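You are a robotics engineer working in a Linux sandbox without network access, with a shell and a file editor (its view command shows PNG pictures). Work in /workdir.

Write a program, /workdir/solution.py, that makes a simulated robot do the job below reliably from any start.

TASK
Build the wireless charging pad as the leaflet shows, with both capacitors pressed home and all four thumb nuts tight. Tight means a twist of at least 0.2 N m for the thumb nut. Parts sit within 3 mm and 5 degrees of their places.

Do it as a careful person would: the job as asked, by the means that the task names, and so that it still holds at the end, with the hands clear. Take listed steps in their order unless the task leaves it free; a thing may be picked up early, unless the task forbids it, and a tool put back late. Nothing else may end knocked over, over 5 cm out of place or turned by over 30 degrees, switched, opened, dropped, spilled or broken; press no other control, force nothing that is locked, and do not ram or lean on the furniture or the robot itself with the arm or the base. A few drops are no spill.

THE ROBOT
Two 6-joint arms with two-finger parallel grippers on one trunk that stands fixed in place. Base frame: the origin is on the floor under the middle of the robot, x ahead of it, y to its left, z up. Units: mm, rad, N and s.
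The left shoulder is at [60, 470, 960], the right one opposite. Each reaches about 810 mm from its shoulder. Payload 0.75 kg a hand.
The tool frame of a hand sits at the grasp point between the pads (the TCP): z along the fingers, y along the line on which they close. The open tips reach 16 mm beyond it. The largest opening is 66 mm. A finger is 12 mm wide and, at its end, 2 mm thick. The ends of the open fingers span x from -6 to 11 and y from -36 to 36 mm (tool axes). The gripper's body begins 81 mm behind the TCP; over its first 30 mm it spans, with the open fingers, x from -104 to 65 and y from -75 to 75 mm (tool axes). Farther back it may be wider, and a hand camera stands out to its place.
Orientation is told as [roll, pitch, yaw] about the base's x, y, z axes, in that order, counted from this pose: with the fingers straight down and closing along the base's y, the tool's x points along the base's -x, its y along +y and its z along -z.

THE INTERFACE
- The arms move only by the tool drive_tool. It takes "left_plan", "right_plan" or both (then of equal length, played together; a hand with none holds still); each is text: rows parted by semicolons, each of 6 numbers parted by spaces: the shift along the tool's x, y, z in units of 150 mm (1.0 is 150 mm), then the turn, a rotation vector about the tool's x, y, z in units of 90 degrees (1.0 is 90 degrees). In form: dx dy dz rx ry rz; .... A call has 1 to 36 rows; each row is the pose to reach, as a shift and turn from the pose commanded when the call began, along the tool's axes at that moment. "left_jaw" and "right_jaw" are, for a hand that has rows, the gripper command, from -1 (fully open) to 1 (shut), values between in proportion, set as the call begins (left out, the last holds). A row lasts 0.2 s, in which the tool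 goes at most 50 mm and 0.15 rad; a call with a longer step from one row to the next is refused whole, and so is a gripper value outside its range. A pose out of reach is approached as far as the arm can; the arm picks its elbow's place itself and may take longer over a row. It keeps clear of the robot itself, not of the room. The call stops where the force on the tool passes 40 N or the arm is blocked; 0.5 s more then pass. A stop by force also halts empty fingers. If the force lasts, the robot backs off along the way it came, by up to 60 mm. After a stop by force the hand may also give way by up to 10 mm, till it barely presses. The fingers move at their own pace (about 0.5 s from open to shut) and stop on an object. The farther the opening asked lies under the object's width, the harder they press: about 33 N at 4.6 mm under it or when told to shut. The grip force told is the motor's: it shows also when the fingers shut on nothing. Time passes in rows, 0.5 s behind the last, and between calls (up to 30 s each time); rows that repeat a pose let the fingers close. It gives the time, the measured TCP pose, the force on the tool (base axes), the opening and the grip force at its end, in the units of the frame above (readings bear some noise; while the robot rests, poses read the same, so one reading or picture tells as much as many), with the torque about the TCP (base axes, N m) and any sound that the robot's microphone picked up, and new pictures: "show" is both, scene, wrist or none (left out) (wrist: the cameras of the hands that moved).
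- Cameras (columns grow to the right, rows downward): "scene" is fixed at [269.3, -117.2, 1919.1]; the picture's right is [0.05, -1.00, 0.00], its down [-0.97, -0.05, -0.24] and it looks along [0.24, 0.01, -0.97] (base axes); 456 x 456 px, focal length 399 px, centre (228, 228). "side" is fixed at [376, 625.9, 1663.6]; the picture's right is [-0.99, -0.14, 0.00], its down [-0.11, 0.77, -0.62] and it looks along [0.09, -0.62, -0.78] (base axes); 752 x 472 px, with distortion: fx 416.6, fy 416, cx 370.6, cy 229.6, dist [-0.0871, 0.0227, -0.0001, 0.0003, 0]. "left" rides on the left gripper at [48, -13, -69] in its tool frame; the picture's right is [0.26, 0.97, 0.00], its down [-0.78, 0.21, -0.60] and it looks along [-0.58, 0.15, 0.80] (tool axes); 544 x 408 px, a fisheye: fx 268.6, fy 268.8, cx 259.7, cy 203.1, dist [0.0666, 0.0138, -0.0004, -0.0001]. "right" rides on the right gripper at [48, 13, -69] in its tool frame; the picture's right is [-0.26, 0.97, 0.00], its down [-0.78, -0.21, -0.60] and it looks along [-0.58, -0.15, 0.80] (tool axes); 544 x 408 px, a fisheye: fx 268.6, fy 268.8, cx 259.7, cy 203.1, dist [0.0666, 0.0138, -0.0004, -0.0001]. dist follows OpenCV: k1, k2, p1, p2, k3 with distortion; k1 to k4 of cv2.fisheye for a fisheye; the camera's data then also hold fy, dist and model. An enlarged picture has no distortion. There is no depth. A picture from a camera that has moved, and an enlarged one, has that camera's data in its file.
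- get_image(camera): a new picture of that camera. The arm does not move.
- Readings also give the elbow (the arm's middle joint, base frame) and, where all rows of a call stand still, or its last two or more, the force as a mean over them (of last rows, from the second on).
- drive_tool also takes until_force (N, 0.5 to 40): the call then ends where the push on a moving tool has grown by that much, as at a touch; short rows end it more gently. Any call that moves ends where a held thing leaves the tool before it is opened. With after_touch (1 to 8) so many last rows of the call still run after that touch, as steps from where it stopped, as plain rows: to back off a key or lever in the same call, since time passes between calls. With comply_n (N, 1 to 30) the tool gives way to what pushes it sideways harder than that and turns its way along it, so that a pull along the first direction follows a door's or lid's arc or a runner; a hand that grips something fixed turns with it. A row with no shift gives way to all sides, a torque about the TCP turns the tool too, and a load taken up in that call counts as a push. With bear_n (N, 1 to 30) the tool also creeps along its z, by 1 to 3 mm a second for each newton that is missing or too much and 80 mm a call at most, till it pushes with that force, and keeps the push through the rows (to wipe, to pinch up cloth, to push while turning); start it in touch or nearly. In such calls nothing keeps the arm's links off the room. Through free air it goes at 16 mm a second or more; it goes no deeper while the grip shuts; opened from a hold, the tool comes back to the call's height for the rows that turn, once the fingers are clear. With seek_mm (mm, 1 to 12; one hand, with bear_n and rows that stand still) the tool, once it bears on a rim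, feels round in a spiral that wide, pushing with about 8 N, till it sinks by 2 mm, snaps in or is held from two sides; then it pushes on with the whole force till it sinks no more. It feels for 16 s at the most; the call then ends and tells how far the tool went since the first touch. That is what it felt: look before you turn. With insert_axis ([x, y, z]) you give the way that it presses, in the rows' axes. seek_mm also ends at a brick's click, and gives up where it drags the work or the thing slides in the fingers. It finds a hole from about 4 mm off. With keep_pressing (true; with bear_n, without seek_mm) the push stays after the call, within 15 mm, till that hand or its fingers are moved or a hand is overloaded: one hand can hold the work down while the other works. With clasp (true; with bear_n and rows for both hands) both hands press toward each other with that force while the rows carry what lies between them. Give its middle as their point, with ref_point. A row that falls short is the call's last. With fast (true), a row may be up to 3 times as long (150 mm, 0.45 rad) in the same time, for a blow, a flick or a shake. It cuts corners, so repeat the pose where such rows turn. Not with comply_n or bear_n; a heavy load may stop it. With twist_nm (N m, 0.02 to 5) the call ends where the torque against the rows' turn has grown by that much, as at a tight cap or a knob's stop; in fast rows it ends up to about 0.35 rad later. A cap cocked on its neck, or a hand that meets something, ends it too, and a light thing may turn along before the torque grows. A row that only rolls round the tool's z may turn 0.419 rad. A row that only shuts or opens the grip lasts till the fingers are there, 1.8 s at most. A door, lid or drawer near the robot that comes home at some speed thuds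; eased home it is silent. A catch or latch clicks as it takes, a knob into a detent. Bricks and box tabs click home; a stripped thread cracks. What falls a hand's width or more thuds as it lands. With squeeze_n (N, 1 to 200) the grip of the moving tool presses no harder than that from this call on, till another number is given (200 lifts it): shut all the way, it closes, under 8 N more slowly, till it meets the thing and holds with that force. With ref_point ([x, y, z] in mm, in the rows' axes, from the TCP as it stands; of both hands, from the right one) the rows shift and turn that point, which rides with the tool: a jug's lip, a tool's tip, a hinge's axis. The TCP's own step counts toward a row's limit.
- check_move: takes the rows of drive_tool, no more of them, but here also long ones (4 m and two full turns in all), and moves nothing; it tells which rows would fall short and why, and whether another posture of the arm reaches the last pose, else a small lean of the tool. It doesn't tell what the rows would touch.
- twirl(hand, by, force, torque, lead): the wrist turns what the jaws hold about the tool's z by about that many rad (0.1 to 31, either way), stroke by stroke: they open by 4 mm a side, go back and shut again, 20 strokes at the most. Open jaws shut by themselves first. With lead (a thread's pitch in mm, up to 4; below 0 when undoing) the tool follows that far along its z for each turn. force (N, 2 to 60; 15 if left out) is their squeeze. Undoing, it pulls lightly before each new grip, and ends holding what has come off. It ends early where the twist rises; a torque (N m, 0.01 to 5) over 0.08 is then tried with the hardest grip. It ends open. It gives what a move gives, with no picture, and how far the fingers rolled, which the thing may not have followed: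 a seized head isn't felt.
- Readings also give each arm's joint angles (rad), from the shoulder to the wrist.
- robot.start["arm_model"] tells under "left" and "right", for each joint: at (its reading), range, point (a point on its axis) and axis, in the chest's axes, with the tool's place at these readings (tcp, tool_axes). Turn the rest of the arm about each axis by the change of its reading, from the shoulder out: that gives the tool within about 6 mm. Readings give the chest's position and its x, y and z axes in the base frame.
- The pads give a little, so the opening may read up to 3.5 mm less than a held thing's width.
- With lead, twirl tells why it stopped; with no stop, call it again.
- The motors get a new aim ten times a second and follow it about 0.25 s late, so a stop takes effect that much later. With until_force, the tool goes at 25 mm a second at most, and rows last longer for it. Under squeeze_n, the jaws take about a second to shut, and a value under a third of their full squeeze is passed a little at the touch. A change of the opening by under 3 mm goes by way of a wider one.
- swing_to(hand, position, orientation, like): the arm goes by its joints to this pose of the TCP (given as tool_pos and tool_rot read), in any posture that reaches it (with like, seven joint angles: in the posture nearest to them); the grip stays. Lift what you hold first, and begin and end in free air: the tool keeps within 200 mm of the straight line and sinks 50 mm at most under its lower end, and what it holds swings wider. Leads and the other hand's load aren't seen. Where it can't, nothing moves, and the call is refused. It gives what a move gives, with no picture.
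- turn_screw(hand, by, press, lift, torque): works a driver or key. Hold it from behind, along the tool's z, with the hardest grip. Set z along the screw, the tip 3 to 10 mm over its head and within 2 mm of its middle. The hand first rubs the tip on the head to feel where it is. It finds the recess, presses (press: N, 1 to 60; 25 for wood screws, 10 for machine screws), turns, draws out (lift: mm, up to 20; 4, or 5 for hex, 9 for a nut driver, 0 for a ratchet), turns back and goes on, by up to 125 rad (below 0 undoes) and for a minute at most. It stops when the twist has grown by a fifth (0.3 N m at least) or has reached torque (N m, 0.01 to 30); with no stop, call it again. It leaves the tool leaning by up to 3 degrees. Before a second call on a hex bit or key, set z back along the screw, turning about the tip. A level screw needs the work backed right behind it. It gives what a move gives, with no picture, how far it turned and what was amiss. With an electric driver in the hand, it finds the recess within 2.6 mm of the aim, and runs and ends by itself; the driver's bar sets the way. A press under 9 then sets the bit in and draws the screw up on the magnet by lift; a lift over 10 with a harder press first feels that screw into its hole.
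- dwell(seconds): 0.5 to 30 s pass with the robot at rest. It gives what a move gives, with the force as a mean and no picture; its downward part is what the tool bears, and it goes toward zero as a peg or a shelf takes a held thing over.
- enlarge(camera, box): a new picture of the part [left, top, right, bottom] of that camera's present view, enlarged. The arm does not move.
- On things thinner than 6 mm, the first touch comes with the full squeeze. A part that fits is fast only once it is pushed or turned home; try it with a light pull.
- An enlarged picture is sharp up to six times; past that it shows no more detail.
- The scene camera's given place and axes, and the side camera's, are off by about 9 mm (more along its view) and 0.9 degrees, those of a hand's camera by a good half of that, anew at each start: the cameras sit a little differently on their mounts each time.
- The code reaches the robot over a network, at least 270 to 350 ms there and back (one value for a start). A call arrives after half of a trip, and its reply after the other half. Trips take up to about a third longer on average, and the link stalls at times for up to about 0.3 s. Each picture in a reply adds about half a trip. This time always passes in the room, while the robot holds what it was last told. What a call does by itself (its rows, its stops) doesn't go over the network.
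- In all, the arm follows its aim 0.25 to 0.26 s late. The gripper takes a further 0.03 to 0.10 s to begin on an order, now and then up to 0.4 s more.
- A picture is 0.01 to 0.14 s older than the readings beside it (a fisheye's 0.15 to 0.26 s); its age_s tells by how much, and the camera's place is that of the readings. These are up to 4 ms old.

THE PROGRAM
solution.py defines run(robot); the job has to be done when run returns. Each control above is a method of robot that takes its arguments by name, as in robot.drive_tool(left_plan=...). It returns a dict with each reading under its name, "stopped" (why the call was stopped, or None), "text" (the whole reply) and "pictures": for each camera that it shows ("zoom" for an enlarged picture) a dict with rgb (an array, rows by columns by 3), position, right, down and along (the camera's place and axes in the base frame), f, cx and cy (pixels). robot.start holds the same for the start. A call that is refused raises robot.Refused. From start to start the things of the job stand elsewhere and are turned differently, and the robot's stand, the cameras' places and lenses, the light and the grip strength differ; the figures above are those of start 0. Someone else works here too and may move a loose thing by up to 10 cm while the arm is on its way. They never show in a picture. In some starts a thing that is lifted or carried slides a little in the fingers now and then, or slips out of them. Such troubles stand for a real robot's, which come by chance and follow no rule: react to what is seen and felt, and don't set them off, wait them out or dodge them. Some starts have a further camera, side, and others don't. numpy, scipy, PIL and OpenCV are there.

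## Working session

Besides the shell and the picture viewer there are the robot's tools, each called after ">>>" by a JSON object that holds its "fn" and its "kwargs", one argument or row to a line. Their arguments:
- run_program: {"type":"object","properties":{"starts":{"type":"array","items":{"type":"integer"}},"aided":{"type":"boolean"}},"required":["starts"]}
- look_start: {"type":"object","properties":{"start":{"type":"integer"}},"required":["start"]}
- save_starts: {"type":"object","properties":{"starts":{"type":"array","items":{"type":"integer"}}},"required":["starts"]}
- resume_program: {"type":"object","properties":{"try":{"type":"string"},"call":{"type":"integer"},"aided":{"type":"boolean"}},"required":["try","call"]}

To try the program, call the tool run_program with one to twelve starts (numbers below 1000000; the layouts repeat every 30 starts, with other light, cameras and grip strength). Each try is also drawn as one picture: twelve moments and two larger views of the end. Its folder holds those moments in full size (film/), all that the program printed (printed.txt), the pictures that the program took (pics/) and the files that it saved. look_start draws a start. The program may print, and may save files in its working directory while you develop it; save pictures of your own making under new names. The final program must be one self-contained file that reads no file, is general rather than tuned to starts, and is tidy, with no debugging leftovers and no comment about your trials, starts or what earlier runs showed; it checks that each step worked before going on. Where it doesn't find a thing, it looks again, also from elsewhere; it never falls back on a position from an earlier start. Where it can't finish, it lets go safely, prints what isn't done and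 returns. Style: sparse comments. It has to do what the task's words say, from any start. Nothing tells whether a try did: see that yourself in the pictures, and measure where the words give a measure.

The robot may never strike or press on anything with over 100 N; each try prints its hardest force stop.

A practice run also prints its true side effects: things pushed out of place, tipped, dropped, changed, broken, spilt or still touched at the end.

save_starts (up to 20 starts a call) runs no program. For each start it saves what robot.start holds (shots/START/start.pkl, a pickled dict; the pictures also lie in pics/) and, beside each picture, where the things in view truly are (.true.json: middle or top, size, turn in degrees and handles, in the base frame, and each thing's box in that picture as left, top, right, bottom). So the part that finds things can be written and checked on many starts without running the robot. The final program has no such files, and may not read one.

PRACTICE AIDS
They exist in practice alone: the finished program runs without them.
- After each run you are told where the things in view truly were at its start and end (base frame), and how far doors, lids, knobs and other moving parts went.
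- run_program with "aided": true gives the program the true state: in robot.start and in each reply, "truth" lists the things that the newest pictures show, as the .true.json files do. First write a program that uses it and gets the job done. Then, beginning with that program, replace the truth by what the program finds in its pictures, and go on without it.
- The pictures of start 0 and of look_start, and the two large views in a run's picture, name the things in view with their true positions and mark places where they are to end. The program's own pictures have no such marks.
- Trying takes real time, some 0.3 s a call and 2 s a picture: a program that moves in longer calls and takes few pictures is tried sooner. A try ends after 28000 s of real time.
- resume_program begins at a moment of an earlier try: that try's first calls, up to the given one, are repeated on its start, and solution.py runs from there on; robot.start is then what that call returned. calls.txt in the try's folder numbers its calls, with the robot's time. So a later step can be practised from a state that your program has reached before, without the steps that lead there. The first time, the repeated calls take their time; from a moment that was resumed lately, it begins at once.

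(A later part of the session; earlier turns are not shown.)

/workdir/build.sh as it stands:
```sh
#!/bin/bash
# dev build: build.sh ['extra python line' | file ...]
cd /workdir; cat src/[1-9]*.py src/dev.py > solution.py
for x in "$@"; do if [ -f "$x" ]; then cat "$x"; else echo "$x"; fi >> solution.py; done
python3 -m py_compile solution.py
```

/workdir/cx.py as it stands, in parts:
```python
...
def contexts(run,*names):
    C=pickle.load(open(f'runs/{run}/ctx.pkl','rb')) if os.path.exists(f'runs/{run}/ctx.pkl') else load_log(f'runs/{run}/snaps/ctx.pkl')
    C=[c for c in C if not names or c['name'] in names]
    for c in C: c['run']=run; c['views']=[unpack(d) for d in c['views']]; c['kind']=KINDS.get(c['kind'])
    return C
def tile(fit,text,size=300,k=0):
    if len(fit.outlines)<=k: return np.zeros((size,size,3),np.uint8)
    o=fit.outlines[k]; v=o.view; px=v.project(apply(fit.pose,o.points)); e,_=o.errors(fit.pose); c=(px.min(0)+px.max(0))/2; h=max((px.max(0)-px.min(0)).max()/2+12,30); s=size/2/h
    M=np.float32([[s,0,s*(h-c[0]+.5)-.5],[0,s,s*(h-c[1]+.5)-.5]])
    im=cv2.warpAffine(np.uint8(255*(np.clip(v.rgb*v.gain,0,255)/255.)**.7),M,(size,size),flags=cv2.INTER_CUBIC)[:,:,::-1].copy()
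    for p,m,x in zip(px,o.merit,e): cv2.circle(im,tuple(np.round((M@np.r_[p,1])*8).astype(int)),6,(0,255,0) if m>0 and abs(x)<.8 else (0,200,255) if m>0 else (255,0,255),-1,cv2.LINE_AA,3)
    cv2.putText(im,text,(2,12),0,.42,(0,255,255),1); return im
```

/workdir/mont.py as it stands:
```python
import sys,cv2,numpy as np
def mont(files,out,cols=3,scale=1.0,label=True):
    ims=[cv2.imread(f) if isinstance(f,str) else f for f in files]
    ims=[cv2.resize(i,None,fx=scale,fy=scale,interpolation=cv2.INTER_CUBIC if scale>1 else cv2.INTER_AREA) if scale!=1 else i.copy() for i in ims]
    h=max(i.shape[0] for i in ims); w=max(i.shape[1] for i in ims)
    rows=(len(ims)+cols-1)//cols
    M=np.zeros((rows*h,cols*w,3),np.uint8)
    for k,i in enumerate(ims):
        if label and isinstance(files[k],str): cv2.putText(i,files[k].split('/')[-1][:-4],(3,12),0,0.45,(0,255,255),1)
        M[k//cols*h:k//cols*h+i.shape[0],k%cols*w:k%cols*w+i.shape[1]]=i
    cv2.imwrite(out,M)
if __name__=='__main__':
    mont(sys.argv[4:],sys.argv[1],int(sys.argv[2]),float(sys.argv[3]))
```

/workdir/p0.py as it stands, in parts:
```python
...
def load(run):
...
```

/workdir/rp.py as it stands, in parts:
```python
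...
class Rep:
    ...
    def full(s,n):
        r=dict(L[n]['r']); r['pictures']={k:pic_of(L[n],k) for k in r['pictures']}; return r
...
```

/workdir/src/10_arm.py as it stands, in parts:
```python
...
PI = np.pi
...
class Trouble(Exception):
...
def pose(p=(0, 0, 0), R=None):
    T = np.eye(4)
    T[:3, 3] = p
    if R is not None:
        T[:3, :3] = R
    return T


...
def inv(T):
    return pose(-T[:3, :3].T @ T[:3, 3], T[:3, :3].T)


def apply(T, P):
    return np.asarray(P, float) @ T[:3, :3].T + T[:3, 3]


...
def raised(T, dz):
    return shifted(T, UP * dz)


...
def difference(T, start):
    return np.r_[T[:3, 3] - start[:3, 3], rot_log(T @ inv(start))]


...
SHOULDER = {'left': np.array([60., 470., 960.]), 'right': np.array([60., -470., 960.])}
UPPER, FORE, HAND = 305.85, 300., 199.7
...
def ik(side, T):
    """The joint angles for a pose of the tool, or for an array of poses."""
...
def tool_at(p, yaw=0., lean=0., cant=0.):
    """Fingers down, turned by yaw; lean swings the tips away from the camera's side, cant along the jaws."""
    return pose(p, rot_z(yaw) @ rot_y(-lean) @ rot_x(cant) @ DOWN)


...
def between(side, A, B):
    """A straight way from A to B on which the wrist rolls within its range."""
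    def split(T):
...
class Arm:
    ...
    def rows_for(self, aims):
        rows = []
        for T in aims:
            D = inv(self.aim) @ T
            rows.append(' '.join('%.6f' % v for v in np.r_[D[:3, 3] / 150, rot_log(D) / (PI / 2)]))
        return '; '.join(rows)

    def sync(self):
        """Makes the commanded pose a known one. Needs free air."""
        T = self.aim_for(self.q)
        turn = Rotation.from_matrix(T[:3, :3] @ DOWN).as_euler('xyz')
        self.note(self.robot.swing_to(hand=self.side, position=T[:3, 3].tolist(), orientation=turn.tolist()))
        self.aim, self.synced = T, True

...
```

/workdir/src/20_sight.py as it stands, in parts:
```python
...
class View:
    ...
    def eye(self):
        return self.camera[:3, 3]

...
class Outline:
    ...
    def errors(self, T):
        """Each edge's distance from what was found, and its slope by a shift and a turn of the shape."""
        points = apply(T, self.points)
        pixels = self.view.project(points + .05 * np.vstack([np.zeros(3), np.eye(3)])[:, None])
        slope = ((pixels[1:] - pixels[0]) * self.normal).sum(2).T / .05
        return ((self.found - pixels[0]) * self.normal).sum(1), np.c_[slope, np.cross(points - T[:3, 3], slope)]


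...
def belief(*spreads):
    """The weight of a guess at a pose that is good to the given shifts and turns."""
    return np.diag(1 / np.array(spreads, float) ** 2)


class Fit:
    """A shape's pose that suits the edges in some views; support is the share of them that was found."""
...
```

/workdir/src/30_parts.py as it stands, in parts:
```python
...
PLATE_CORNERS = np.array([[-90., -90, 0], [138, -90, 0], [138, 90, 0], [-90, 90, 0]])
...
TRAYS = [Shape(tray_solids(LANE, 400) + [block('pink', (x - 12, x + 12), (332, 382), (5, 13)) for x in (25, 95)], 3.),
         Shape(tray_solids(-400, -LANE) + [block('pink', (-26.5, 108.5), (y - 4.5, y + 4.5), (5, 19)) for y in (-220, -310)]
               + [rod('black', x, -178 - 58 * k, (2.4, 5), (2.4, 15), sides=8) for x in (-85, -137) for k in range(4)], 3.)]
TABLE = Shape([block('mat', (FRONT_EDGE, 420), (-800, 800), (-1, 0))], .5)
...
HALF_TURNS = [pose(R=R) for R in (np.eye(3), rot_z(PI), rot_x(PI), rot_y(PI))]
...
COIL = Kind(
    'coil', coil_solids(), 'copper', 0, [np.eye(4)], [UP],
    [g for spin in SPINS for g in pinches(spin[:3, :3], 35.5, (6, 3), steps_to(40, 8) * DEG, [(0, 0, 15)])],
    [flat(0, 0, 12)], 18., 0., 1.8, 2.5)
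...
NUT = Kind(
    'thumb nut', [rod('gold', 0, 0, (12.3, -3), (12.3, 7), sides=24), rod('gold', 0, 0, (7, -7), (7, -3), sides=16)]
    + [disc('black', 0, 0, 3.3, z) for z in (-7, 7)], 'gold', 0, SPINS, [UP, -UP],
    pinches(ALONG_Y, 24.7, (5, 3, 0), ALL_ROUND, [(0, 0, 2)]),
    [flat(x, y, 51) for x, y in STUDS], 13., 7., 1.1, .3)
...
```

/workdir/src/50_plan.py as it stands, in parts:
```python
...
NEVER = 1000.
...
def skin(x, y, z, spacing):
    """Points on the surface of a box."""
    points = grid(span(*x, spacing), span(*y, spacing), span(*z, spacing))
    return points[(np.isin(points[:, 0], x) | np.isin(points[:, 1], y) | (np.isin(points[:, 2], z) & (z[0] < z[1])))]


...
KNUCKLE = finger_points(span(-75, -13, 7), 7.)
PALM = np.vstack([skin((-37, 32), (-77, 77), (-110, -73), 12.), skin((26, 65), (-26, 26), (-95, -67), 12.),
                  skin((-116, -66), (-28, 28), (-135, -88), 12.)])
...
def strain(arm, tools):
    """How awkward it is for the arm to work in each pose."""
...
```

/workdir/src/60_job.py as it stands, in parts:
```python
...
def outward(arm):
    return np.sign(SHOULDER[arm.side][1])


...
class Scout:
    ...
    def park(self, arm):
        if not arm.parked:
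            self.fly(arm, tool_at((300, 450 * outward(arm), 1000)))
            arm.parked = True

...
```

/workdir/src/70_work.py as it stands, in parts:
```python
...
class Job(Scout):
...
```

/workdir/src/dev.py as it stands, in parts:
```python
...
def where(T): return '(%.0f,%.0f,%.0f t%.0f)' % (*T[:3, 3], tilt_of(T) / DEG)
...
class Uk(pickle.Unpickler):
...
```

```bash
cd /workdir && cat > u5.py <<'EOF'
exec(open('cx.py').read())
import re
out=[]
for run in sys.argv[1:]:
    shut=[int(l.split()[0]) for l in open(f'runs/{run}/out.txt') if ' shut ' in l]
    lows=[int(l.split()[0]) for l in open(f'runs/{run}/out.txt') if ' lower ' in l]
    for c in contexts(run,'held'):
        tool=c['tool']; kind=c['kind']; v=c['views'][0]
        if c['n'] in shut: anchor=inv(tool)@c['pose']; n0=c['n']; s0=c['support']; continue
        touched=sum(n0<n<c['n'] for n in lows)
        if touched>6: continue
        guess=tool@anchor; axes=np.kron(np.eye(2),tool[:3,:3]); spin=np.r_[0,0,0,guess[:3,2]]*.06*(kind.round or kind is COIL)
        P=lambda *s: np.linalg.inv(axes@np.diag(s)**2@axes.T+np.outer(spin,spin))
        A=Fit([v],kind.shape,guess,P(.05,.05,.05,.001,.001,.001),3.,doubtful=True)
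        B=Fit([v],kind.shape,guess,P(1.2,.3,1.2,.008,.05,.008),4.,doubtful=True)
        if not B.outlines: continue
        o=B.outlines[0]; d=o.errors(guess)[0]-o.errors(B.pose)[0]
        out.append((run,n0,c['n'],kind.name,touched,A.support,B.support,np.sqrt((d**2).mean()),difference(inv(tool)@B.pose,anchor)*K))
pickle.dump(out,open('v/u5_%s.pkl'%sys.argv[1],'wb'))
EOF
export OMP_NUM_THREADS=1; (python3 u5.py 021_start3 021_start4 021_start8 021_start0 021_start2 021_start6 & python3 u5.py 021_start10 021_start16 021_start19 021_start7 021_start9; wait); cat > u6.py <<'EOF'
import pickle,glob,numpy as np
np.set_printoptions(precision=2,suppress=True,linewidth=200)
O=[o for f in glob.glob('v/u5_*.pkl') for o in pickle.load(open(f,'rb'))]
for k in sorted({o[3] for o in O}):
  for t in (0,1):
    S=[o for o in O if o[3]==k and (o[4]>0)==t]
    if not S: continue
    px=np.array([o[7] for o in S]); ds=np.array([o[6]-o[5] for o in S]); D=np.array([o[8] for o in S])
    print(k,t,len(S),'px',np.percentile(px,[50,80,95,100]),'ds',np.percentile(ds,[50,80,95,100]),'mean',D.mean(0),'sd',D.std(0))
for o in O:
    if o[7]>1.1: print(o[0][9:],*o[1:5],np.array(o[5:8]),o[8])
EOF
python3 u6.py | cut -c1-200 | head -70
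```

```text
capacitor 0 101 px [0.73 0.99 1.27 2.12] ds [0.09 0.14 0.17 0.42] mean [ 0.01 -0.02 -0.1  -0.01  0.23 -0.01] sd [0.36 0.09 0.57 0.16 1.29 0.12]
capacitor 1 552 px [0.76 1.03 1.65 2.75] ds [0.11 0.15 0.24 0.45] mean [ 0.02 -0.04 -0.12 -0.01  0.35  0.01] sd [0.4  0.11 0.63 0.15 1.45 0.13]
coil 0 20 px [0.26 0.44 0.55 0.64] ds [0.01 0.02 0.02 0.03] mean [-0.11  0.   -0.03 -0.01  0.06 -0.03] sd [0.11 0.06 0.03 0.07 0.11 0.05]
coil 1 8 px [0.51 0.68 0.81 0.87] ds [0.04 0.07 0.08 0.08] mean [ 0.01 -0.   -0.02 -0.03  0.49  0.07] sd [0.06 0.07 0.03 0.07 0.16 0.15]
cover 0 17 px [0.29 0.89 1.3  1.37] ds [0.03 0.05 0.23 0.23] mean [-0.11 -0.05  0.04  0.01 -0.13  0.05] sd [0.34 0.06 0.18 0.11 0.56 0.1 ]
cover 1 7 px [1.3  2.23 2.29 2.31] ds [0.13 0.15 0.23 0.26] mean [ 0.01 -0.01 -0.26 -0.04 -0.69 -0.06] sd [0.14 0.04 0.29 0.32 1.55 0.13]
ferrite bar 0 169 px [0.48 0.77 0.97 1.38] ds [0.05 0.1  0.19 0.3 ] mean [ 0.08 -0.05 -0.14 -0.02  0.21 -0.04] sd [0.21 0.16 0.46 0.15 1.23 0.24]
ferrite bar 1 224 px [0.64 0.82 1.   1.75] ds [0.09 0.14 0.26 0.44] mean [ 0.16 -0.15 -0.32 -0.02  0.85 -0.1 ] sd [0.27 0.19 0.56 0.15 1.36 0.25]
spacer 0 75 px [0.21 0.29 0.76 2.88] ds [0.01 0.03 0.11 0.42] mean [ 0.15  0.03 -0.08  0.02  0.1  -0.12] sd [0.14 0.08 0.28 0.17 0.5  0.7 ]
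spacer 1 102 px [0.25 0.85 2.35 2.58] ds [0.03 0.21 0.47 0.5 ] mean [0.27 0.07 0.   0.08 1.04 0.01] sd [0.25 0.09 0.51 0.23 1.5  0.51]
thumb nut 0 59 px [0.17 0.23 0.36 2.11] ds [0.01 0.02 0.05 0.67] mean [-0.02 -0.02  0.15  0.05  0.07  0.11] sd [0.16 0.04 0.27 0.15 0.42 0.62]
thumb nut 1 39 px [0.18 0.31 2.1  2.12] ds [0.01 0.02 0.67 0.7 ] mean [-0.02 -0.01  0.24  0.06 -0.02  0.19] sd [0.13 0.05 0.38 0.15 0.54 0.58]
10 193 202 ferrite bar 1 [0.56 0.87 1.3 ] [-0.18 -0.36 -0.02  0.2   1.9  -0.57]
16 287 289 capacitor 0 [0.43 0.82 1.45] [-1.8   0.04  2.07 -0.08 -3.17 -0.09]
16 287 290 capacitor 0 [0.39 0.81 1.56] [-1.67  0.09  2.65  0.03 -1.15 -0.22]
16 287 292 capacitor 1 [0.43 0.78 1.5 ] [-1.78  0.1   2.43  0.08 -2.1  -0.23]
16 287 293 capacitor 1 [0.37 0.8  1.56] [-1.79  0.1   2.6   0.08 -1.75 -0.27]
16 287 294 capacitor 1 [0.39 0.79 1.52] [-1.81  0.1   2.45  0.11 -2.07 -0.27]
16 287 296 capacitor 2 [0.43 0.69 1.27] [-0.96 -0.09  1.67  0.12 -2.05 -0.24]
16 287 297 capacitor 2 [0.39 0.81 1.52] [-1.84  0.09  2.4   0.05 -2.45 -0.22]
16 287 298 capacitor 2 [0.39 0.79 1.53] [-1.79  0.1   2.52  0.04 -1.81 -0.21]
16 287 299 capacitor 2 [0.4  0.8  1.53] [-1.8   0.07  2.43  0.01 -2.06 -0.18]
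16 287 301 capacitor 3 [0.43 0.79 1.4 ] [-1.62  0.04  2.13 -0.02 -2.24 -0.19]
16 287 302 capacitor 3 [0.36 0.81 1.56] [-1.81  0.1   2.53  0.07 -1.86 -0.26]
16 287 304 capacitor 4 [0.49 0.8  1.52] [-1.84  0.1   2.44  0.02 -2.13 -0.17]
16 287 305 capacitor 4 [0.36 0.78 1.52] [-1.75  0.09  2.49  0.05 -1.66 -0.23]
16 287 306 capacitor 4 [0.4  0.8  1.54] [-1.81  0.08  2.46  0.02 -2.   -0.18]
16 287 308 capacitor 5 [0.44 0.79 1.53] [-1.88  0.11  2.42  0.   -2.16 -0.18]
16 287 309 capacitor 5 [0.36 0.81 1.57] [-1.82  0.09  2.55  0.06 -1.86 -0.21]
16 287 311 capacitor 6 [0.46 0.78 1.32] [-1.4   0.05  2.22 -0.03 -0.87 -0.11]
16 287 312 capacitor 6 [0.38 0.81 1.44] [-1.53  0.07  2.43  0.03 -0.69 -0.15]
19 261 273 capacitor 3 [0.75 0.86 1.34] [ 0.07 -0.03 -0.43 -0.12  2.15 -0.15]
19 261 274 capacitor 3 [0.71 0.82 1.38] [ 0.07 -0.05 -0.45 -0.13  2.2  -0.23]
19 261 276 capacitor 4 [0.71 0.83 1.62] [ 0.06 -0.11 -0.5  -0.01  2.55 -0.07]
19 261 277 capacitor 4 [0.66 0.82 1.89] [ 0.08 -0.06 -0.47 -0.2   3.1  -0.14]
19 261 279 capacitor 5 [0.7  0.85 1.88] [ 0.03 -0.13 -0.72 -0.17  2.73  0.05]
19 261 281 capacitor 5 [0.64 0.8  1.77] [ 0.08 -0.06 -0.44 -0.23  2.92 -0.16]
19 261 283 capacitor 6 [0.62 0.82 2.51] [ 0.01 -0.08 -0.59 -0.41  3.95 -0.02]
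19 261 284 capacitor 6 [0.55 0.7  1.36] [-0.06 -0.01  0.3  -0.34  2.41 -0.29]
19 261 285 capacitor 6 [0.55 0.83 2.75] [ 0.04 -0.08 -0.44 -0.21  4.58 -0.22]
19 308 317 capacitor 2 [0.69 0.82 1.15] [ 0.38 -0.12 -0.75 -0.04  1.9   0.06]
19 308 321 capacitor 3 [0.68 0.8  1.13] [ 0.36 -0.11 -0.75 -0.01  1.84  0.06]
19 308 323 capacitor 3 [0.67 0.82 1.2 ] [ 0.42 -0.07 -0.8  -0.23  1.93  0.14]
19 308 326 capacitor 4 [0.68 0.81 1.18] [ 0.4  -0.1  -0.75 -0.1   1.96  0.1 ]
19 308 328 capacitor 5 [0.68 0.83 1.32] [ 0.34 -0.09 -0.68  0.04  2.21  0.08]
19 308 329 capacitor 5 [0.64 0.81 1.3 ] [ 0.36 -0.12 -0.7   0.02  2.2   0.14]
19 308 331 capacitor 6 [0.68 0.84 1.24] [ 0.31 -0.19 -0.89  0.01  1.77  0.29]
19 308 332 capacitor 6 [0.68 0.83 1.36] [ 0.34 -0.12 -0.71 -0.06  2.27  0.14]
19 308 333 capacitor 6 [0.67 0.83 1.28] [ 0.4  -0.1  -0.75 -0.09  2.15  0.16]
19 354 357 capacitor 0 [0.67 0.8  1.1 ] [ 0.35 -0.09 -0.72 -0.13  1.84 -0.08]
19 354 360 capacitor 1 [0.68 0.81 1.29] [ 0.34 -0.22 -0.8   0.28  2.08 -0.07]
19 354 361 capacitor 1 [0.64 0.78 1.42] [ 0.35 -0.15 -0.77 -0.14  2.38 -0.05]
19 354 363 capacitor 2 [0.67 0.81 1.38] [ 0.32 -0.13 -0.75 -0.11  2.28 -0.07]
19 354 364 capacitor 2 [0.66 0.83 1.41] [ 0.37 -0.2  -0.79 -0.09  2.37 -0.03]
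19 354 366 capacitor 3 [0.68 0.84 1.33] [ 0.27 -0.3  -1.01  0.22  1.76  0.07]
19 354 367 capacitor 3 [0.65 0.82 1.48] [ 0.36 -0.19 -0.79 -0.13  2.47 -0.04]
19 354 368 capacitor 3 [0.64 0.8  1.54] [ 0.35 -0.15 -0.8  -0.37  2.55 -0.  ]
19 354 370 capacitor 4 [0.65 0.85 1.55] [ 0.34 -0.33 -0.97  0.07  2.33  0.03]
19 354 371 capacitor 4 [0.62 0.82 1.61] [ 0.3  -0.22 -0.7  -0.15  2.69 -0.1 ]
19 354 372 capacitor 4 [0.62 0.81 1.68] [ 0.35 -0.23 -0.82 -0.22  2.8  -0.04]
19 354 374 capacitor 5 [0.65 0.84 1.43] [ 0.26 -0.26 -0.9  -0.31  2.03  0.22]
19 354 375 capacitor 5 [0.61 0.82 1.62] [ 0.33 -0.2  -0.74 -0.48  2.68 -0.06]
19 354 377 capacitor 6 [0.65 0.84 1.69] [ 0.27 -0.27 -0.73  0.09  2.75 -0.1 ]
19 354 379 capacitor 6 [0.59 0.81 1.65] [ 0.36 -0.29 -0.76 -0.15  2.74 -0.04]
19 449 464 capacitor 4 [0.69 0.81 1.19] [ 0.26 -0.01 -0.61 -0.04  1.77  0.04]
19 449 467 capacitor 5 [0.71 0.81 1.2 ] [ 0.28 -0.01 -0.63 -0.09  1.79  0.12]
19 449 468 capacitor 5 [0.64 0.79 1.16] [ 0.37 -0.19 -0.99  0.1   1.44  0.28]
19 449 470 capacitor 6 [0.71 0.82 1.16] [ 0.32 -0.02 -0.65 -0.09  1.77  0.04]
19 449 472 capacitor 6 [0.67 0.8  1.13] [ 0.33 -0.13 -0.87  0.01  1.47  0.25]
19 540 552 capacitor 3 [0.72 0.84 1.23] [ 0.23 -0.06 -0.55  0.    2.04  0.05]
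```

```bash
cd /workdir && cat > u7.py <<'EOF'
exec(open('cx.py').read())
c=[c for c in contexts('021_start6','refit') if c['n']==414][0]
V=c['views']; T=c['pose']; print(where(T))
ims=[]
for G in (T, raised(T@HALF_TURNS[2],-4), raised(T@HALF_TURNS[2],0), raised(T@HALF_TURNS[2],-6)):
    f=Fit(V,NUT.shape,G,belief(6, 6, 4, .25, .25, .3),6.,doubtful=True); print(f.support,f.count,where(f.pose),f.pose[:3,3])
    if len(ims)<6: ims+=[tile(f,'%.2f'%f.support,300,k) for k in range(3)]
mont(ims,'v/a.png',3)
EOF
OMP_NUM_THREADS=1 python3 u7.py
```

```text
(463,-376,758 t180)
0.5075655338355505 671 (463,-376,759 t176) [ 463.42 -375.97  758.53]
0.5412063632200191 610 (463,-376,755 t4) [ 463.49 -375.68  754.59]
0.5434061177175353 614 (463,-376,755 t4) [ 463.49 -375.69  754.71]
0.5411495321881419 610 (464,-376,754 t4) [ 463.51 -375.69  754.45]
```

View /workdir/v/a.png

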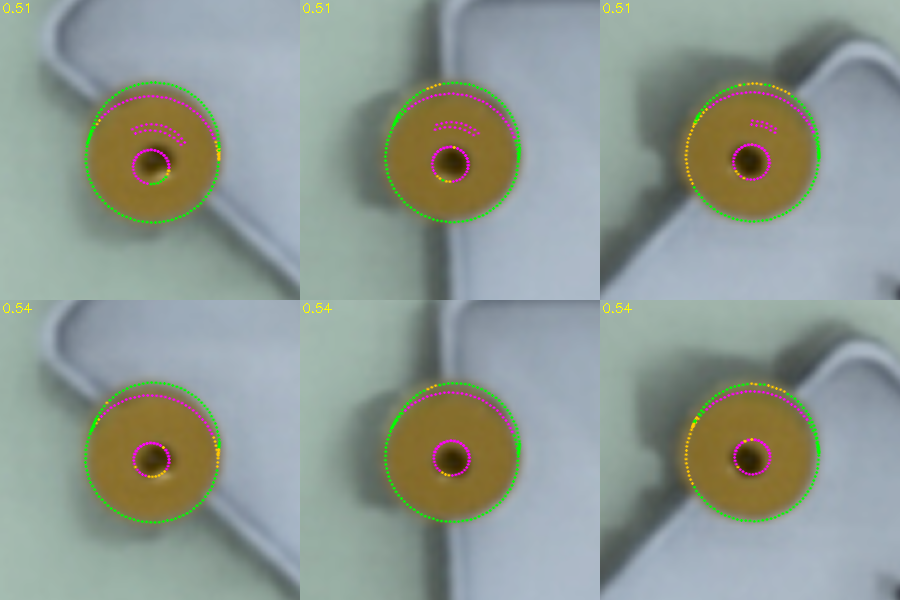

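```bash
cd /workdir && for d in runs/020_start* runs/021_start*; do echo -n "${d#runs/} "; awk '/ slide /{n++; if(n<=2){printf "%s | ", $0; s=1}} /sliding/{if(n<=2) s=2} / base /{if(s==2){printf "=> %s || ", $0; s=0}}' $d/out.txt | sed -E 's/[0-9]+ t[0-9]+ //g; s/-?0\.0 //g'; echo; done | cut -c1-190; cat t2.py | head -20; cat > u8.py <<'EOF'
exec(open('cx.py').read())
class R: pass
for run in ('021_start15',):
    f=sorted(glob.glob(f'runs/{run}/snaps/state*.pkl'))
    for g in f:
        u=Uk(open(g,'rb')); u.robot=None; s=u.load()
        if s['base'] is None: continue
        t=s['fixtures'][TABLE]
        print(g[-8:], apply(inv(t)@s['base'],PLATE_CORNERS)[:,:2].round().tolist(), [apply(inv(t)@s['fixtures'][tr],tr.solids[0][1][0])[:,:2].round().tolist() for tr in TRAYS[1:]])
EOF
OMP_NUM_THREADS=1 python3 u8.py
```

```text
020_start0 slide right 1.70 [-117.6 32.2 -0.1] | => base 0.86 700 [2.1 0.4 0.4 -0.1 -2.5] || 
020_start19 
020_start2 slide left 0.35 [-88.3 -32.3 -0.2] | => base 0.86 700 [1.6 -0.2 0.9 -0.1 1.1] || 
020_start3 
020_start4 slide left 0.85 [-106.0 -19.0 -1.6] | => base 0.88 700 [1.7 0.8 -0.1 2.8] || 
020_start7 slide right 0.43 [-67.4 13.2 -1.1] | => base 0.84 700 [0.6 0.6 -0.1 -0.1 2.7] || 
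021_start0 slide right 1.69 [-117.1 31.6 0.0] | => base 0.87 700 [2.8 0.4 0.7 -0.1 -1.5] || 
021_start10 slide left 0.42 [-103.2 -29.4 8.7] | => base 0.88 700 [0.7 -1.9 0.5 0.1 -3.2] || 
021_start15 slide left 0.57 [-136.9 -20.2 12.5] | => base 0.85 679 [2.0 -1.3 0.1 -0.1 -8.2] || slide left 0.00 [-4.6 -0.2 7.5] | => base 0.82 700 [1.6 0.2 0.2 -0.1 -7.1] || 
021_start16 slide left 0.13 [-88.7 -30.1 -0.1] | => base 0.87 700 [0.6 -0.9 0.3 0.1 2.3] || 
021_start19 slide left 0.23 [-86.5 -46.4 -0.1] | => base 0.84 700 [1.2 -0.8 0.4 -0.2 3.8] || 
021_start2 slide left 0.35 [-88.5 -32.6 -0.1] | => base 0.86 700 [2.0 0.1 1.0 0.1 1.9] || 
021_start3 slide right 0.05 [-32.7 22.7 -0.1 3.0] | => base 0.81 700 [1.6 1.1 0.6 0.1 -4.9] || 
021_start4 slide left 0.85 [-106.6 -19.2 -1.5] | => base 0.87 700 [2.0 -0.6 0.7 -0.1 -0.1 2.5] || 
021_start6 slide left 2.43 [-117.8 -37.0 0.2] | => base 0.86 700 [1.5 -0.2 0.5 -0.2 -0.1 4.5] || 
021_start7 slide right 0.43 [-67.3 13.3 -1.1] | => base 0.82 700 [0.6 -0.1 2.6] || 
021_start8 slide right 1.03 [-127.3 19.1 4.7] | => base 0.61 700 [1.5 1.4 0.9 0.1 0.1 -4.1] || 
021_start9 slide right 0.19 [-72.7 19.2 4.2] | => base 0.85 700 [2.0 0.5 0.7 -5.2] || slide right 0.05 [-0.4 -2.3 5.0] | => base 0.85 700 [0.5 1.4 0.7 -4.1] || 
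exec(open('cx.py').read())
class Fake:
    def __init__(s,run):
        L=load_log(f'runs/{run}/log.pkl'); s.start=dict(L[0]['r']); s.start['pictures']={k:pic_of(L[0],k) for k in s.start['pictures']}
job=restore(Job(Fake('014_start0')),'runs/014_start0/snaps/state0032.pkl'); b=job.bench
b.base=b.work_place(); print(b.base[:3,3]); b.parts=[]
for dy in (0,100):
  b.base=shifted(b.base,(0,dy,0)); b.parts=[]
  for k in LEAFLET_ORDER:
    for s in k.seats: p=Part(k,b.base@s); p.seat=s; b.parts.append(p)
  for nut in b.parts[-4:]:
    t=time.time(); a,st=b.best_stroke(job.arms,nut); q=a.joints_for(b.base@st); print(where(nut.pose),a.side,len(st),'lean %.0f'%(np.arccos(-st[0][2,2])/DEG),q[0],q[-1],time.time()-t)
0032.pkl [[150.0, 57.0], [-72.0, 106.0], [-111.0, -69.0], [111.0, -119.0]] [[[-169.0, -399.0], [139.0, -400.0], [140.0, -132.0], [-168.0, -131.0]]]
0044.pkl [[150.0, 57.0], [-72.0, 106.0], [-111.0, -69.0], [111.0, -119.0]] [[[-169.0, -399.0], [139.0, -400.0], [140.0, -132.0], [-168.0, -131.0]]]
0055.pkl [[150.0, 57.0], [-72.0, 106.0], [-111.0, -69.0], [111.0, -119.0]] [[[-169.0, -399.0], [139.0, -400.0], [140.0, -132.0], [-168.0, -131.0]]]
0069.pkl [[12.0, 47.0], [-215.0, 77.0], [-238.0, -102.0], [-12.0, -131.0]] [[[-169.0, -399.0], [139.0, -400.0], [140.0, -132.0], [-168.0, -131.0]]]
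0079.pkl [[1.0, 49.0], [-225.0, 78.0], [-248.0, -101.0], [-21.0, -129.0]] [[[-169.0, -399.0], [139.0, -400.0], [140.0, -132.0], [-168.0, -131.0]]]
0089.pkl [[16.0, 46.0], [-210.0, 77.0], [-234.0, -101.0], [-8.0, -133.0]] [[[-169.0, -399.0], [139.0, -400.0], [140.0, -132.0], [-168.0, -131.0]]]
0100.pkl [[5.0, 50.0], [-221.0, 79.0], [-244.0, -99.0], [-18.0, -129.0]] [[[-169.0, -399.0], [139.0, -400.0], [140.0, -132.0], [-168.0, -131.0]]]
0110.pkl [[9.0, 45.0], [-217.0, 72.0], [-239.0, -107.0], [-13.0, -134.0]] [[[-169.0, -399.0], [139.0, -400.0], [140.0, -132.0], [-168.0, -131.0]]]
```

```bash
cd /workdir && cat > x12.py <<'EOF'
def run(robot):
    job = Job(robot); rng = np.random.default_rng(1); out = []
    for arm in job.arms: arm.sync()
    for arm in job.arms: job.park(arm)
    for arm in job.arms:
        n = 0
        while n < 170:
            p = np.array([rng.uniform(255, 380), rng.uniform(-130, 560) * outward(arm), rng.uniform(755, 930)])
            T = tool_at(p, rng.uniform(-PI, PI), rng.uniform(-.9, .9), rng.uniform(-.2, .2)); w = p - HAND * T[:3, 2]
            if strain(arm, T) >= NEVER or min(w[0], apply(T, PALM)[:, 0].min() + 40) > 215: continue
            at, _, _ = between(arm.side, arm.tool, T)
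            r = robot.check_move(**{arm.side + '_plan': arm.rows_for([at(t) for t in (.25, .5, .75, 1)])}); n += 1
            out.append((arm.side, T, r['text']))
        job.park(arm)
    pickle.dump(out, open('body.pkl', 'wb'))
EOF
./build.sh x12.py
```

```text
(no output)
```

>>> {"fn": "run_program", "kwargs": {
  "starts": [16]
}}

```text
start 16: the program ran to its end; ended at 107 s after 344 calls; force stops 0; side effects: none; picture: runs/022_start16/film.png
truly, at the start (base frame, mm): pad base middle [500.0, 90.0, 774.0], turned -90.0 degrees; ferrite bar middle [644.0, 529.0, 746.0], turned 73.0 degrees; ferrite bar middle [689.0, 443.0, 746.0], turned -78.0 degrees; ferrite bar middle [485.0, 452.0, 751.0], turned 78.0 degrees; ferrite bar middle [362.0, 257.0, 751.0], turned -169.0 degrees; ferrite bar middle [474.0, 588.0, 746.0], turned -14.0 degrees; ferrite bar middle [390.0, 421.0, 751.0], turned -87.0 degrees; copper coil middle [531.0, 310.0, 757.0], turned -90.0 degrees; clear cover middle [541.0, -175.0, 770.0], turned -90.0 degrees; spacer middle [326.0, 132.0, 760.0], turned -158.0 degrees; spacer middle [349.0, 85.0, 760.0], turned -98.0 degrees; spacer middle [346.0, -344.0, 748.0], turned 179.0 degrees; spacer middle [320.0, -102.0, 760.0], turned -14.0 degrees; film capacitor middle [570.0, 478.0, 765.0], turned 114.0 degrees; film capacitor middle [339.0, 412.0, 764.0], turned -5.0 degrees; thumb nut middle [403.0, -385.0, 747.0], turned 126.0 degrees
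truly, at the end (base frame, mm): pad base middle [500.0, 90.0, 774.0], turned -90.0 degrees; ferrite bar middle [644.0, 529.0, 746.0], turned 73.0 degrees; ferrite bar middle [689.0, 443.0, 746.0], turned -78.0 degrees; ferrite bar middle [485.0, 452.0, 751.0], turned 78.0 degrees; ferrite bar middle [362.0, 257.0, 751.0], turned -169.0 degrees; ferrite bar middle [474.0, 588.0, 746.0], turned -14.0 degrees; ferrite bar middle [390.0, 421.0, 751.0], turned -87.0 degrees; copper coil middle [531.0, 310.0, 757.0], turned -90.0 degrees; clear cover middle [541.0, -175.0, 770.0], turned -90.0 degrees; spacer middle [326.0, 132.0, 760.0], turned -158.0 degrees; spacer middle [349.0, 85.0, 760.0], turned -98.0 degrees; spacer middle [346.0, -344.0, 748.0], turned 179.0 degrees; spacer middle [320.0, -102.0, 760.0], turned -14.0 degrees; film capacitor middle [570.0, 478.0, 765.0], turned 114.0 degrees; film capacitor middle [339.0, 412.0, 764.0], turned -5.0 degrees; thumb nut middle [403.0, -385.0, 747.0], turned 126.0 degrees
```

```bash
cd /workdir && cat > u9.py <<'EOF'
exec(open('cx.py').read())
import re,collections
O=pickle.load(open('runs/022_start16/body.pkl','rb'))
print(collections.Counter(re.sub(r'[-\d.]+','#',t)[:150] for s,T,t in O).most_common(6))
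im=np.full((900,1300,3),255,np.uint8)
for s,T,t in O:
    w=T[:3,3]-HAND*T[:3,2]; q=ik(s,T); y=w[1]*np.sign(SHOULDER[s][1]); bad="body" in t
    col=(0,0,255) if bad else (0,160,0) if 'short' not in t else (255,0,0)
    cv2.circle(im,(int(500+y*1.2),int(440-(w[0]-60)*2)),4,col,-1)
    cv2.circle(im,(int(500+y*1.2),int(880-(w[2]-850)*1.5)),4,col,-1)
    if bad: print(s[0],'w %.0f %.0f %.0f'%(w[0],y,w[2]),'q0 %.2f'%abs(q[0]),'palm %.0f'%apply(T,PALM)[:,0].min(),re.findall(r'row \d[^;]*; short by [\d.]+',t)[-1:][0][:5],re.findall(r'short by ([\d.]+)',t))
for x in (100,150,200,250): cv2.line(im,(0,440-(x-60)*2),(1300,440-(x-60)*2),(200,200,200)); cv2.putText(im,str(x),(0,440-(x-60)*2),0,.5,(0,0,0))
for y in range(-300,700,100): cv2.line(im,(int(500+y*1.2),0),(int(500+y*1.2),900),(200,200,200)); cv2.putText(im,str(y),(int(500+y*1.2),15),0,.5,(0,0,0))
cv2.imwrite('v/a.png',im[:460])
EOF
OMP_NUM_THREADS=1 python3 u9.py | cut -c1-900 | head -40
```

```text
[('every row is in reach', 220), ('left hand would fall short: row # (row #: joint # at its end (# is at the shoulder); short by # mm and # rad; another posture of the arm reaches the l', 34), ('right hand would fall short: row # (row #: joint # at its end (# is at the shoulder); short by # mm and # rad; another posture of the arm reaches the ', 31), ("left hand would fall short: row # (row #: the arm would meet the robot's body; short by # mm and # rad; no clear posture reaches the last pose from he", 24), ("right hand would fall short: row # (row #: the arm would meet the robot's body; short by # mm and # rad; no clear posture reaches the last pose from h", 20), ('left hand would fall short: row # (row #: joint # at its end (# is at the shoulder); short by # mm and # rad; no clear posture reaches the last pose f', 5)]
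l w 133 70 905 q0 1.39 palm 142 row 4 ['98.0']
l w 192 -72 927 q0 1.33 palm 144 row 4 ['46.0']
l w 190 -8 896 q0 1.31 palm 149 row 4 ['30.0']
l w 158 -19 946 q0 1.37 palm 97 row 4 ['57.0']
l w 229 589 954 q0 0.62 palm 164 row 4 ['11.0']
l w 180 355 910 q0 0.76 palm 118 row 4 ['43.0']
l w 113 124 924 q0 1.42 palm 142 row 4 ['60.0']
l w 226 234 926 q0 0.96 palm 148 row 4 ['27.0']
l w 205 229 928 q0 1.03 palm 129 row 4 ['40.0']
l w 168 158 942 q0 1.24 palm 121 row 4 ['44.0']
l w 202 332 961 q0 0.77 palm 133 row 4 ['14.0']
l w 239 204 954 q0 0.98 palm 160 row 4 ['3.0']
l w 151 -41 907 q0 1.40 palm 104 row 4 ['111.0']
l w 177 232 953 q0 1.11 palm 138 row 4 ['17.0']
l w 185 30 940 q0 1.29 palm 138 row 4 ['44.0']
l w 192 596 911 q0 0.76 palm 143 row 4 ['38.0']
l w 164 -48 960 q0 1.37 palm 127 row 4 ['32.0']
l w 154 -39 959 q0 1.39 palm 162 row 4 ['20.0']
l w 196 178 916 q0 1.14 palm 138 row 4 ['50.0']
l w 196 73 956 q0 1.24 palm 140 row 4 ['35.0']
l w 218 384 945 q0 0.50 palm 136 row 4 ['21.0']
l w 230 250 930 q0 0.91 palm 160 row 4 ['13.0']
l w 215 -35 968 q0 1.27 palm 141 row 4 ['19.0']
l w 260 445 978 q0 0.12 palm 147 row 4 ['7.0']
r w 196 343 969 q0 0.75 palm 151 row 4 ['4.0']
r w 184 599 956 q0 0.81 palm 103 row 4 ['18.0']
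r w 135 -76 937 q0 1.43 palm 85 row 4 ['38.0']
r w 187 127 951 q0 1.22 palm 149 row 4 ['33.0']
r w 140 213 947 q0 1.27 palm 154 row 4 ['21.0']
r w 200 -18 947 q0 1.29 palm 169 row 4 ['19.0']
r w 174 290 941 q0 1.01 palm 102 row 4 ['33.0']
r w 172 41 964 q0 1.31 palm 122 row 4 ['32.0']
r w 168 322 979 q0 0.94 palm 108 row 4 ['3.0']
r w 205 38 956 q0 1.25 palm 110 row 4 ['29.0']
r w 249 135 950 q0 1.06 palm 152 row 4 ['10.0']
r w 163 55 976 q0 1.33 palm 136 row 4 ['9.0']
r w 133 126 962 q0 1.36 palm 91 row 4 ['28.0']
r w 177 220 899 q0 1.13 palm 133 row 4 ['38.0']
r w 236 538 963 q0 0.37 palm 163 row 4 ['3.0']
```

View /workdir/v/a.png

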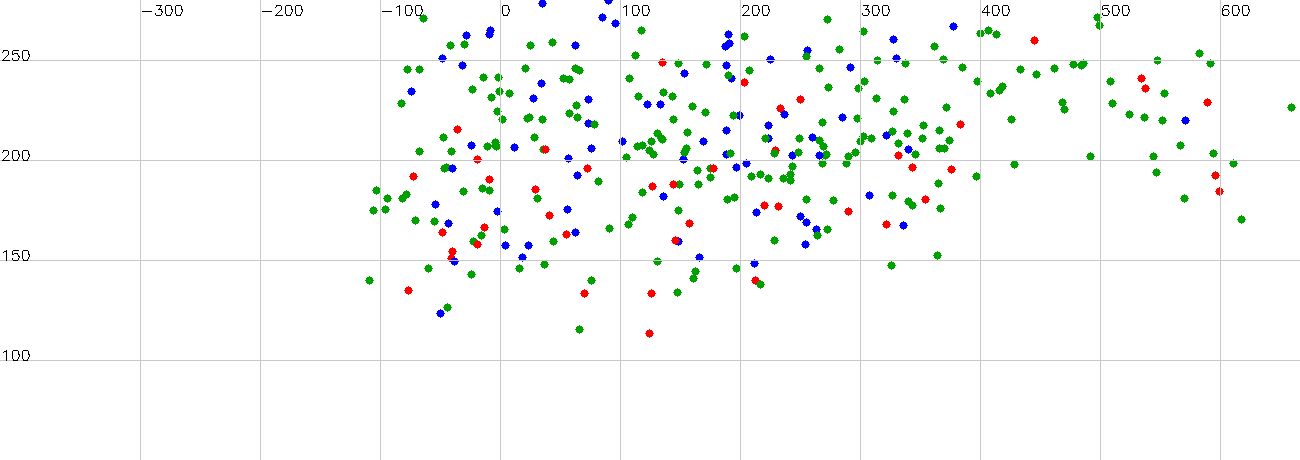

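```bash
cd /workdir && cat > u10.py <<'EOF'
exec(open('cx.py').read())
import re,collections
O=pickle.load(open('runs/022_start16/body.pkl','rb'))
print(collections.Counter(re.findall(r'joint (\d) at',t)[0] for s,T,t in O if 'joint' in t and 'at its end' in t))
O=[(s,T,"body" in t) for s,T,t in O if 'body' in t or 'short' not in t]
neck=skin((-30,30),(-30,30),(-225,-110),20.)
bad=np.array([o[2] for o in O])
for name,C in (('palm',PALM),('palm+neck',np.vstack([PALM,neck]))):
    P=np.array([apply(T,C) for s,T,_ in O]); res=[]
    for X in range(130,220,5):
        for Z in range(840,1000,5):
            d=np.minimum(X-P[...,0],Z-P[...,2]).max(1); res.append((((d>0)!=bad).sum(),((d<0)&bad).sum(),X,Z))
    print(name,sorted(res)[:4],[r for r in sorted(res) if r[1]==0][:3])
EOF
OMP_NUM_THREADS=1 python3 u10.py
```

```text
Counter({'6': 74, '4': 1})
palm [(np.int64(9), np.int64(5), 165, 840), (np.int64(10), np.int64(2), 170, 840), (np.int64(11), np.int64(5), 165, 845), (np.int64(11), np.int64(8), 160, 840)] [(np.int64(36), np.int64(0), 170, 870), (np.int64(38), np.int64(0), 170, 875), (np.int64(43), np.int64(0), 170, 880)]
palm+neck [(np.int64(9), np.int64(5), 165, 840), (np.int64(10), np.int64(2), 170, 840), (np.int64(11), np.int64(5), 165, 845), (np.int64(11), np.int64(8), 160, 840)] [(np.int64(36), np.int64(0), 170, 870), (np.int64(38), np.int64(0), 170, 875), (np.int64(44), np.int64(0), 170, 880)]
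```

```bash
cd /workdir && sed -i 's/range(840,1000,5)/range(760,900,5)/; s/range(130,220,5)/range(150,240,5)/' u10.py && cat >> u10.py <<'EOF'
P=np.array([apply(T,np.vstack([PALM,KNUCKLE])) for s,T,_ in O])
d=np.minimum(175-P[...,0],840-P[...,2]).max(1)
print(np.sort(d[bad])[:8], np.sort(d[~bad])[-12:])
for (s,T,b),x in zip(O,d):
    if b and x<3: print(s,T[:3,3],T[:3,3]-HAND*T[:3,2],ik(s,T),x)
EOF
OMP_NUM_THREADS=1 python3 u10.py | sed 's/np.int64//g'; python3 - <<'EOF'
import pickle,glob,json
for s in (0,4,16): print(pickle.load(open(f'/workdir/shots/{s}/start.pkl','rb'))['chest position'])
EOF
```

```text
Counter({'6': 74, '4': 1})
palm [((6), (3), 170, 830), ((7), (3), 170, 835), ((7), (3), 175, 825), ((7), (5), 175, 820)] [((36), (0), 170, 870), ((38), (0), 170, 875), ((43), (0), 170, 880)]
palm+neck [((6), (3), 170, 830), ((7), (3), 170, 835), ((7), (3), 175, 825), ((7), (5), 175, 820)] [((36), (0), 170, 870), ((38), (0), 170, 875), ((44), (0), 170, 880)]
[-27.9  -12.64   4.37   6.46   7.19   7.56  10.1   10.25] [-1.56 -0.2   0.39  2.39  3.03  3.19  3.59  4.54  6.37  6.56  9.53 13.92]
left [259.06 439.76 778.18] [259.72 445.49 977.79] [-0.12 -1.29  2.46 -0.07  0.4  -2.61] -12.636283515251762
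right [ 264.42 -513.77  798.92] [ 240.94 -534.4   996.16] [-0.34 -1.4   2.48  0.33  0.43  2.3 ] -27.89586949798195
[0.1, 0.0, 960.1]
[-0.0, 0.2, 960.2]
[-0.1, 0.2, 960.1]
```

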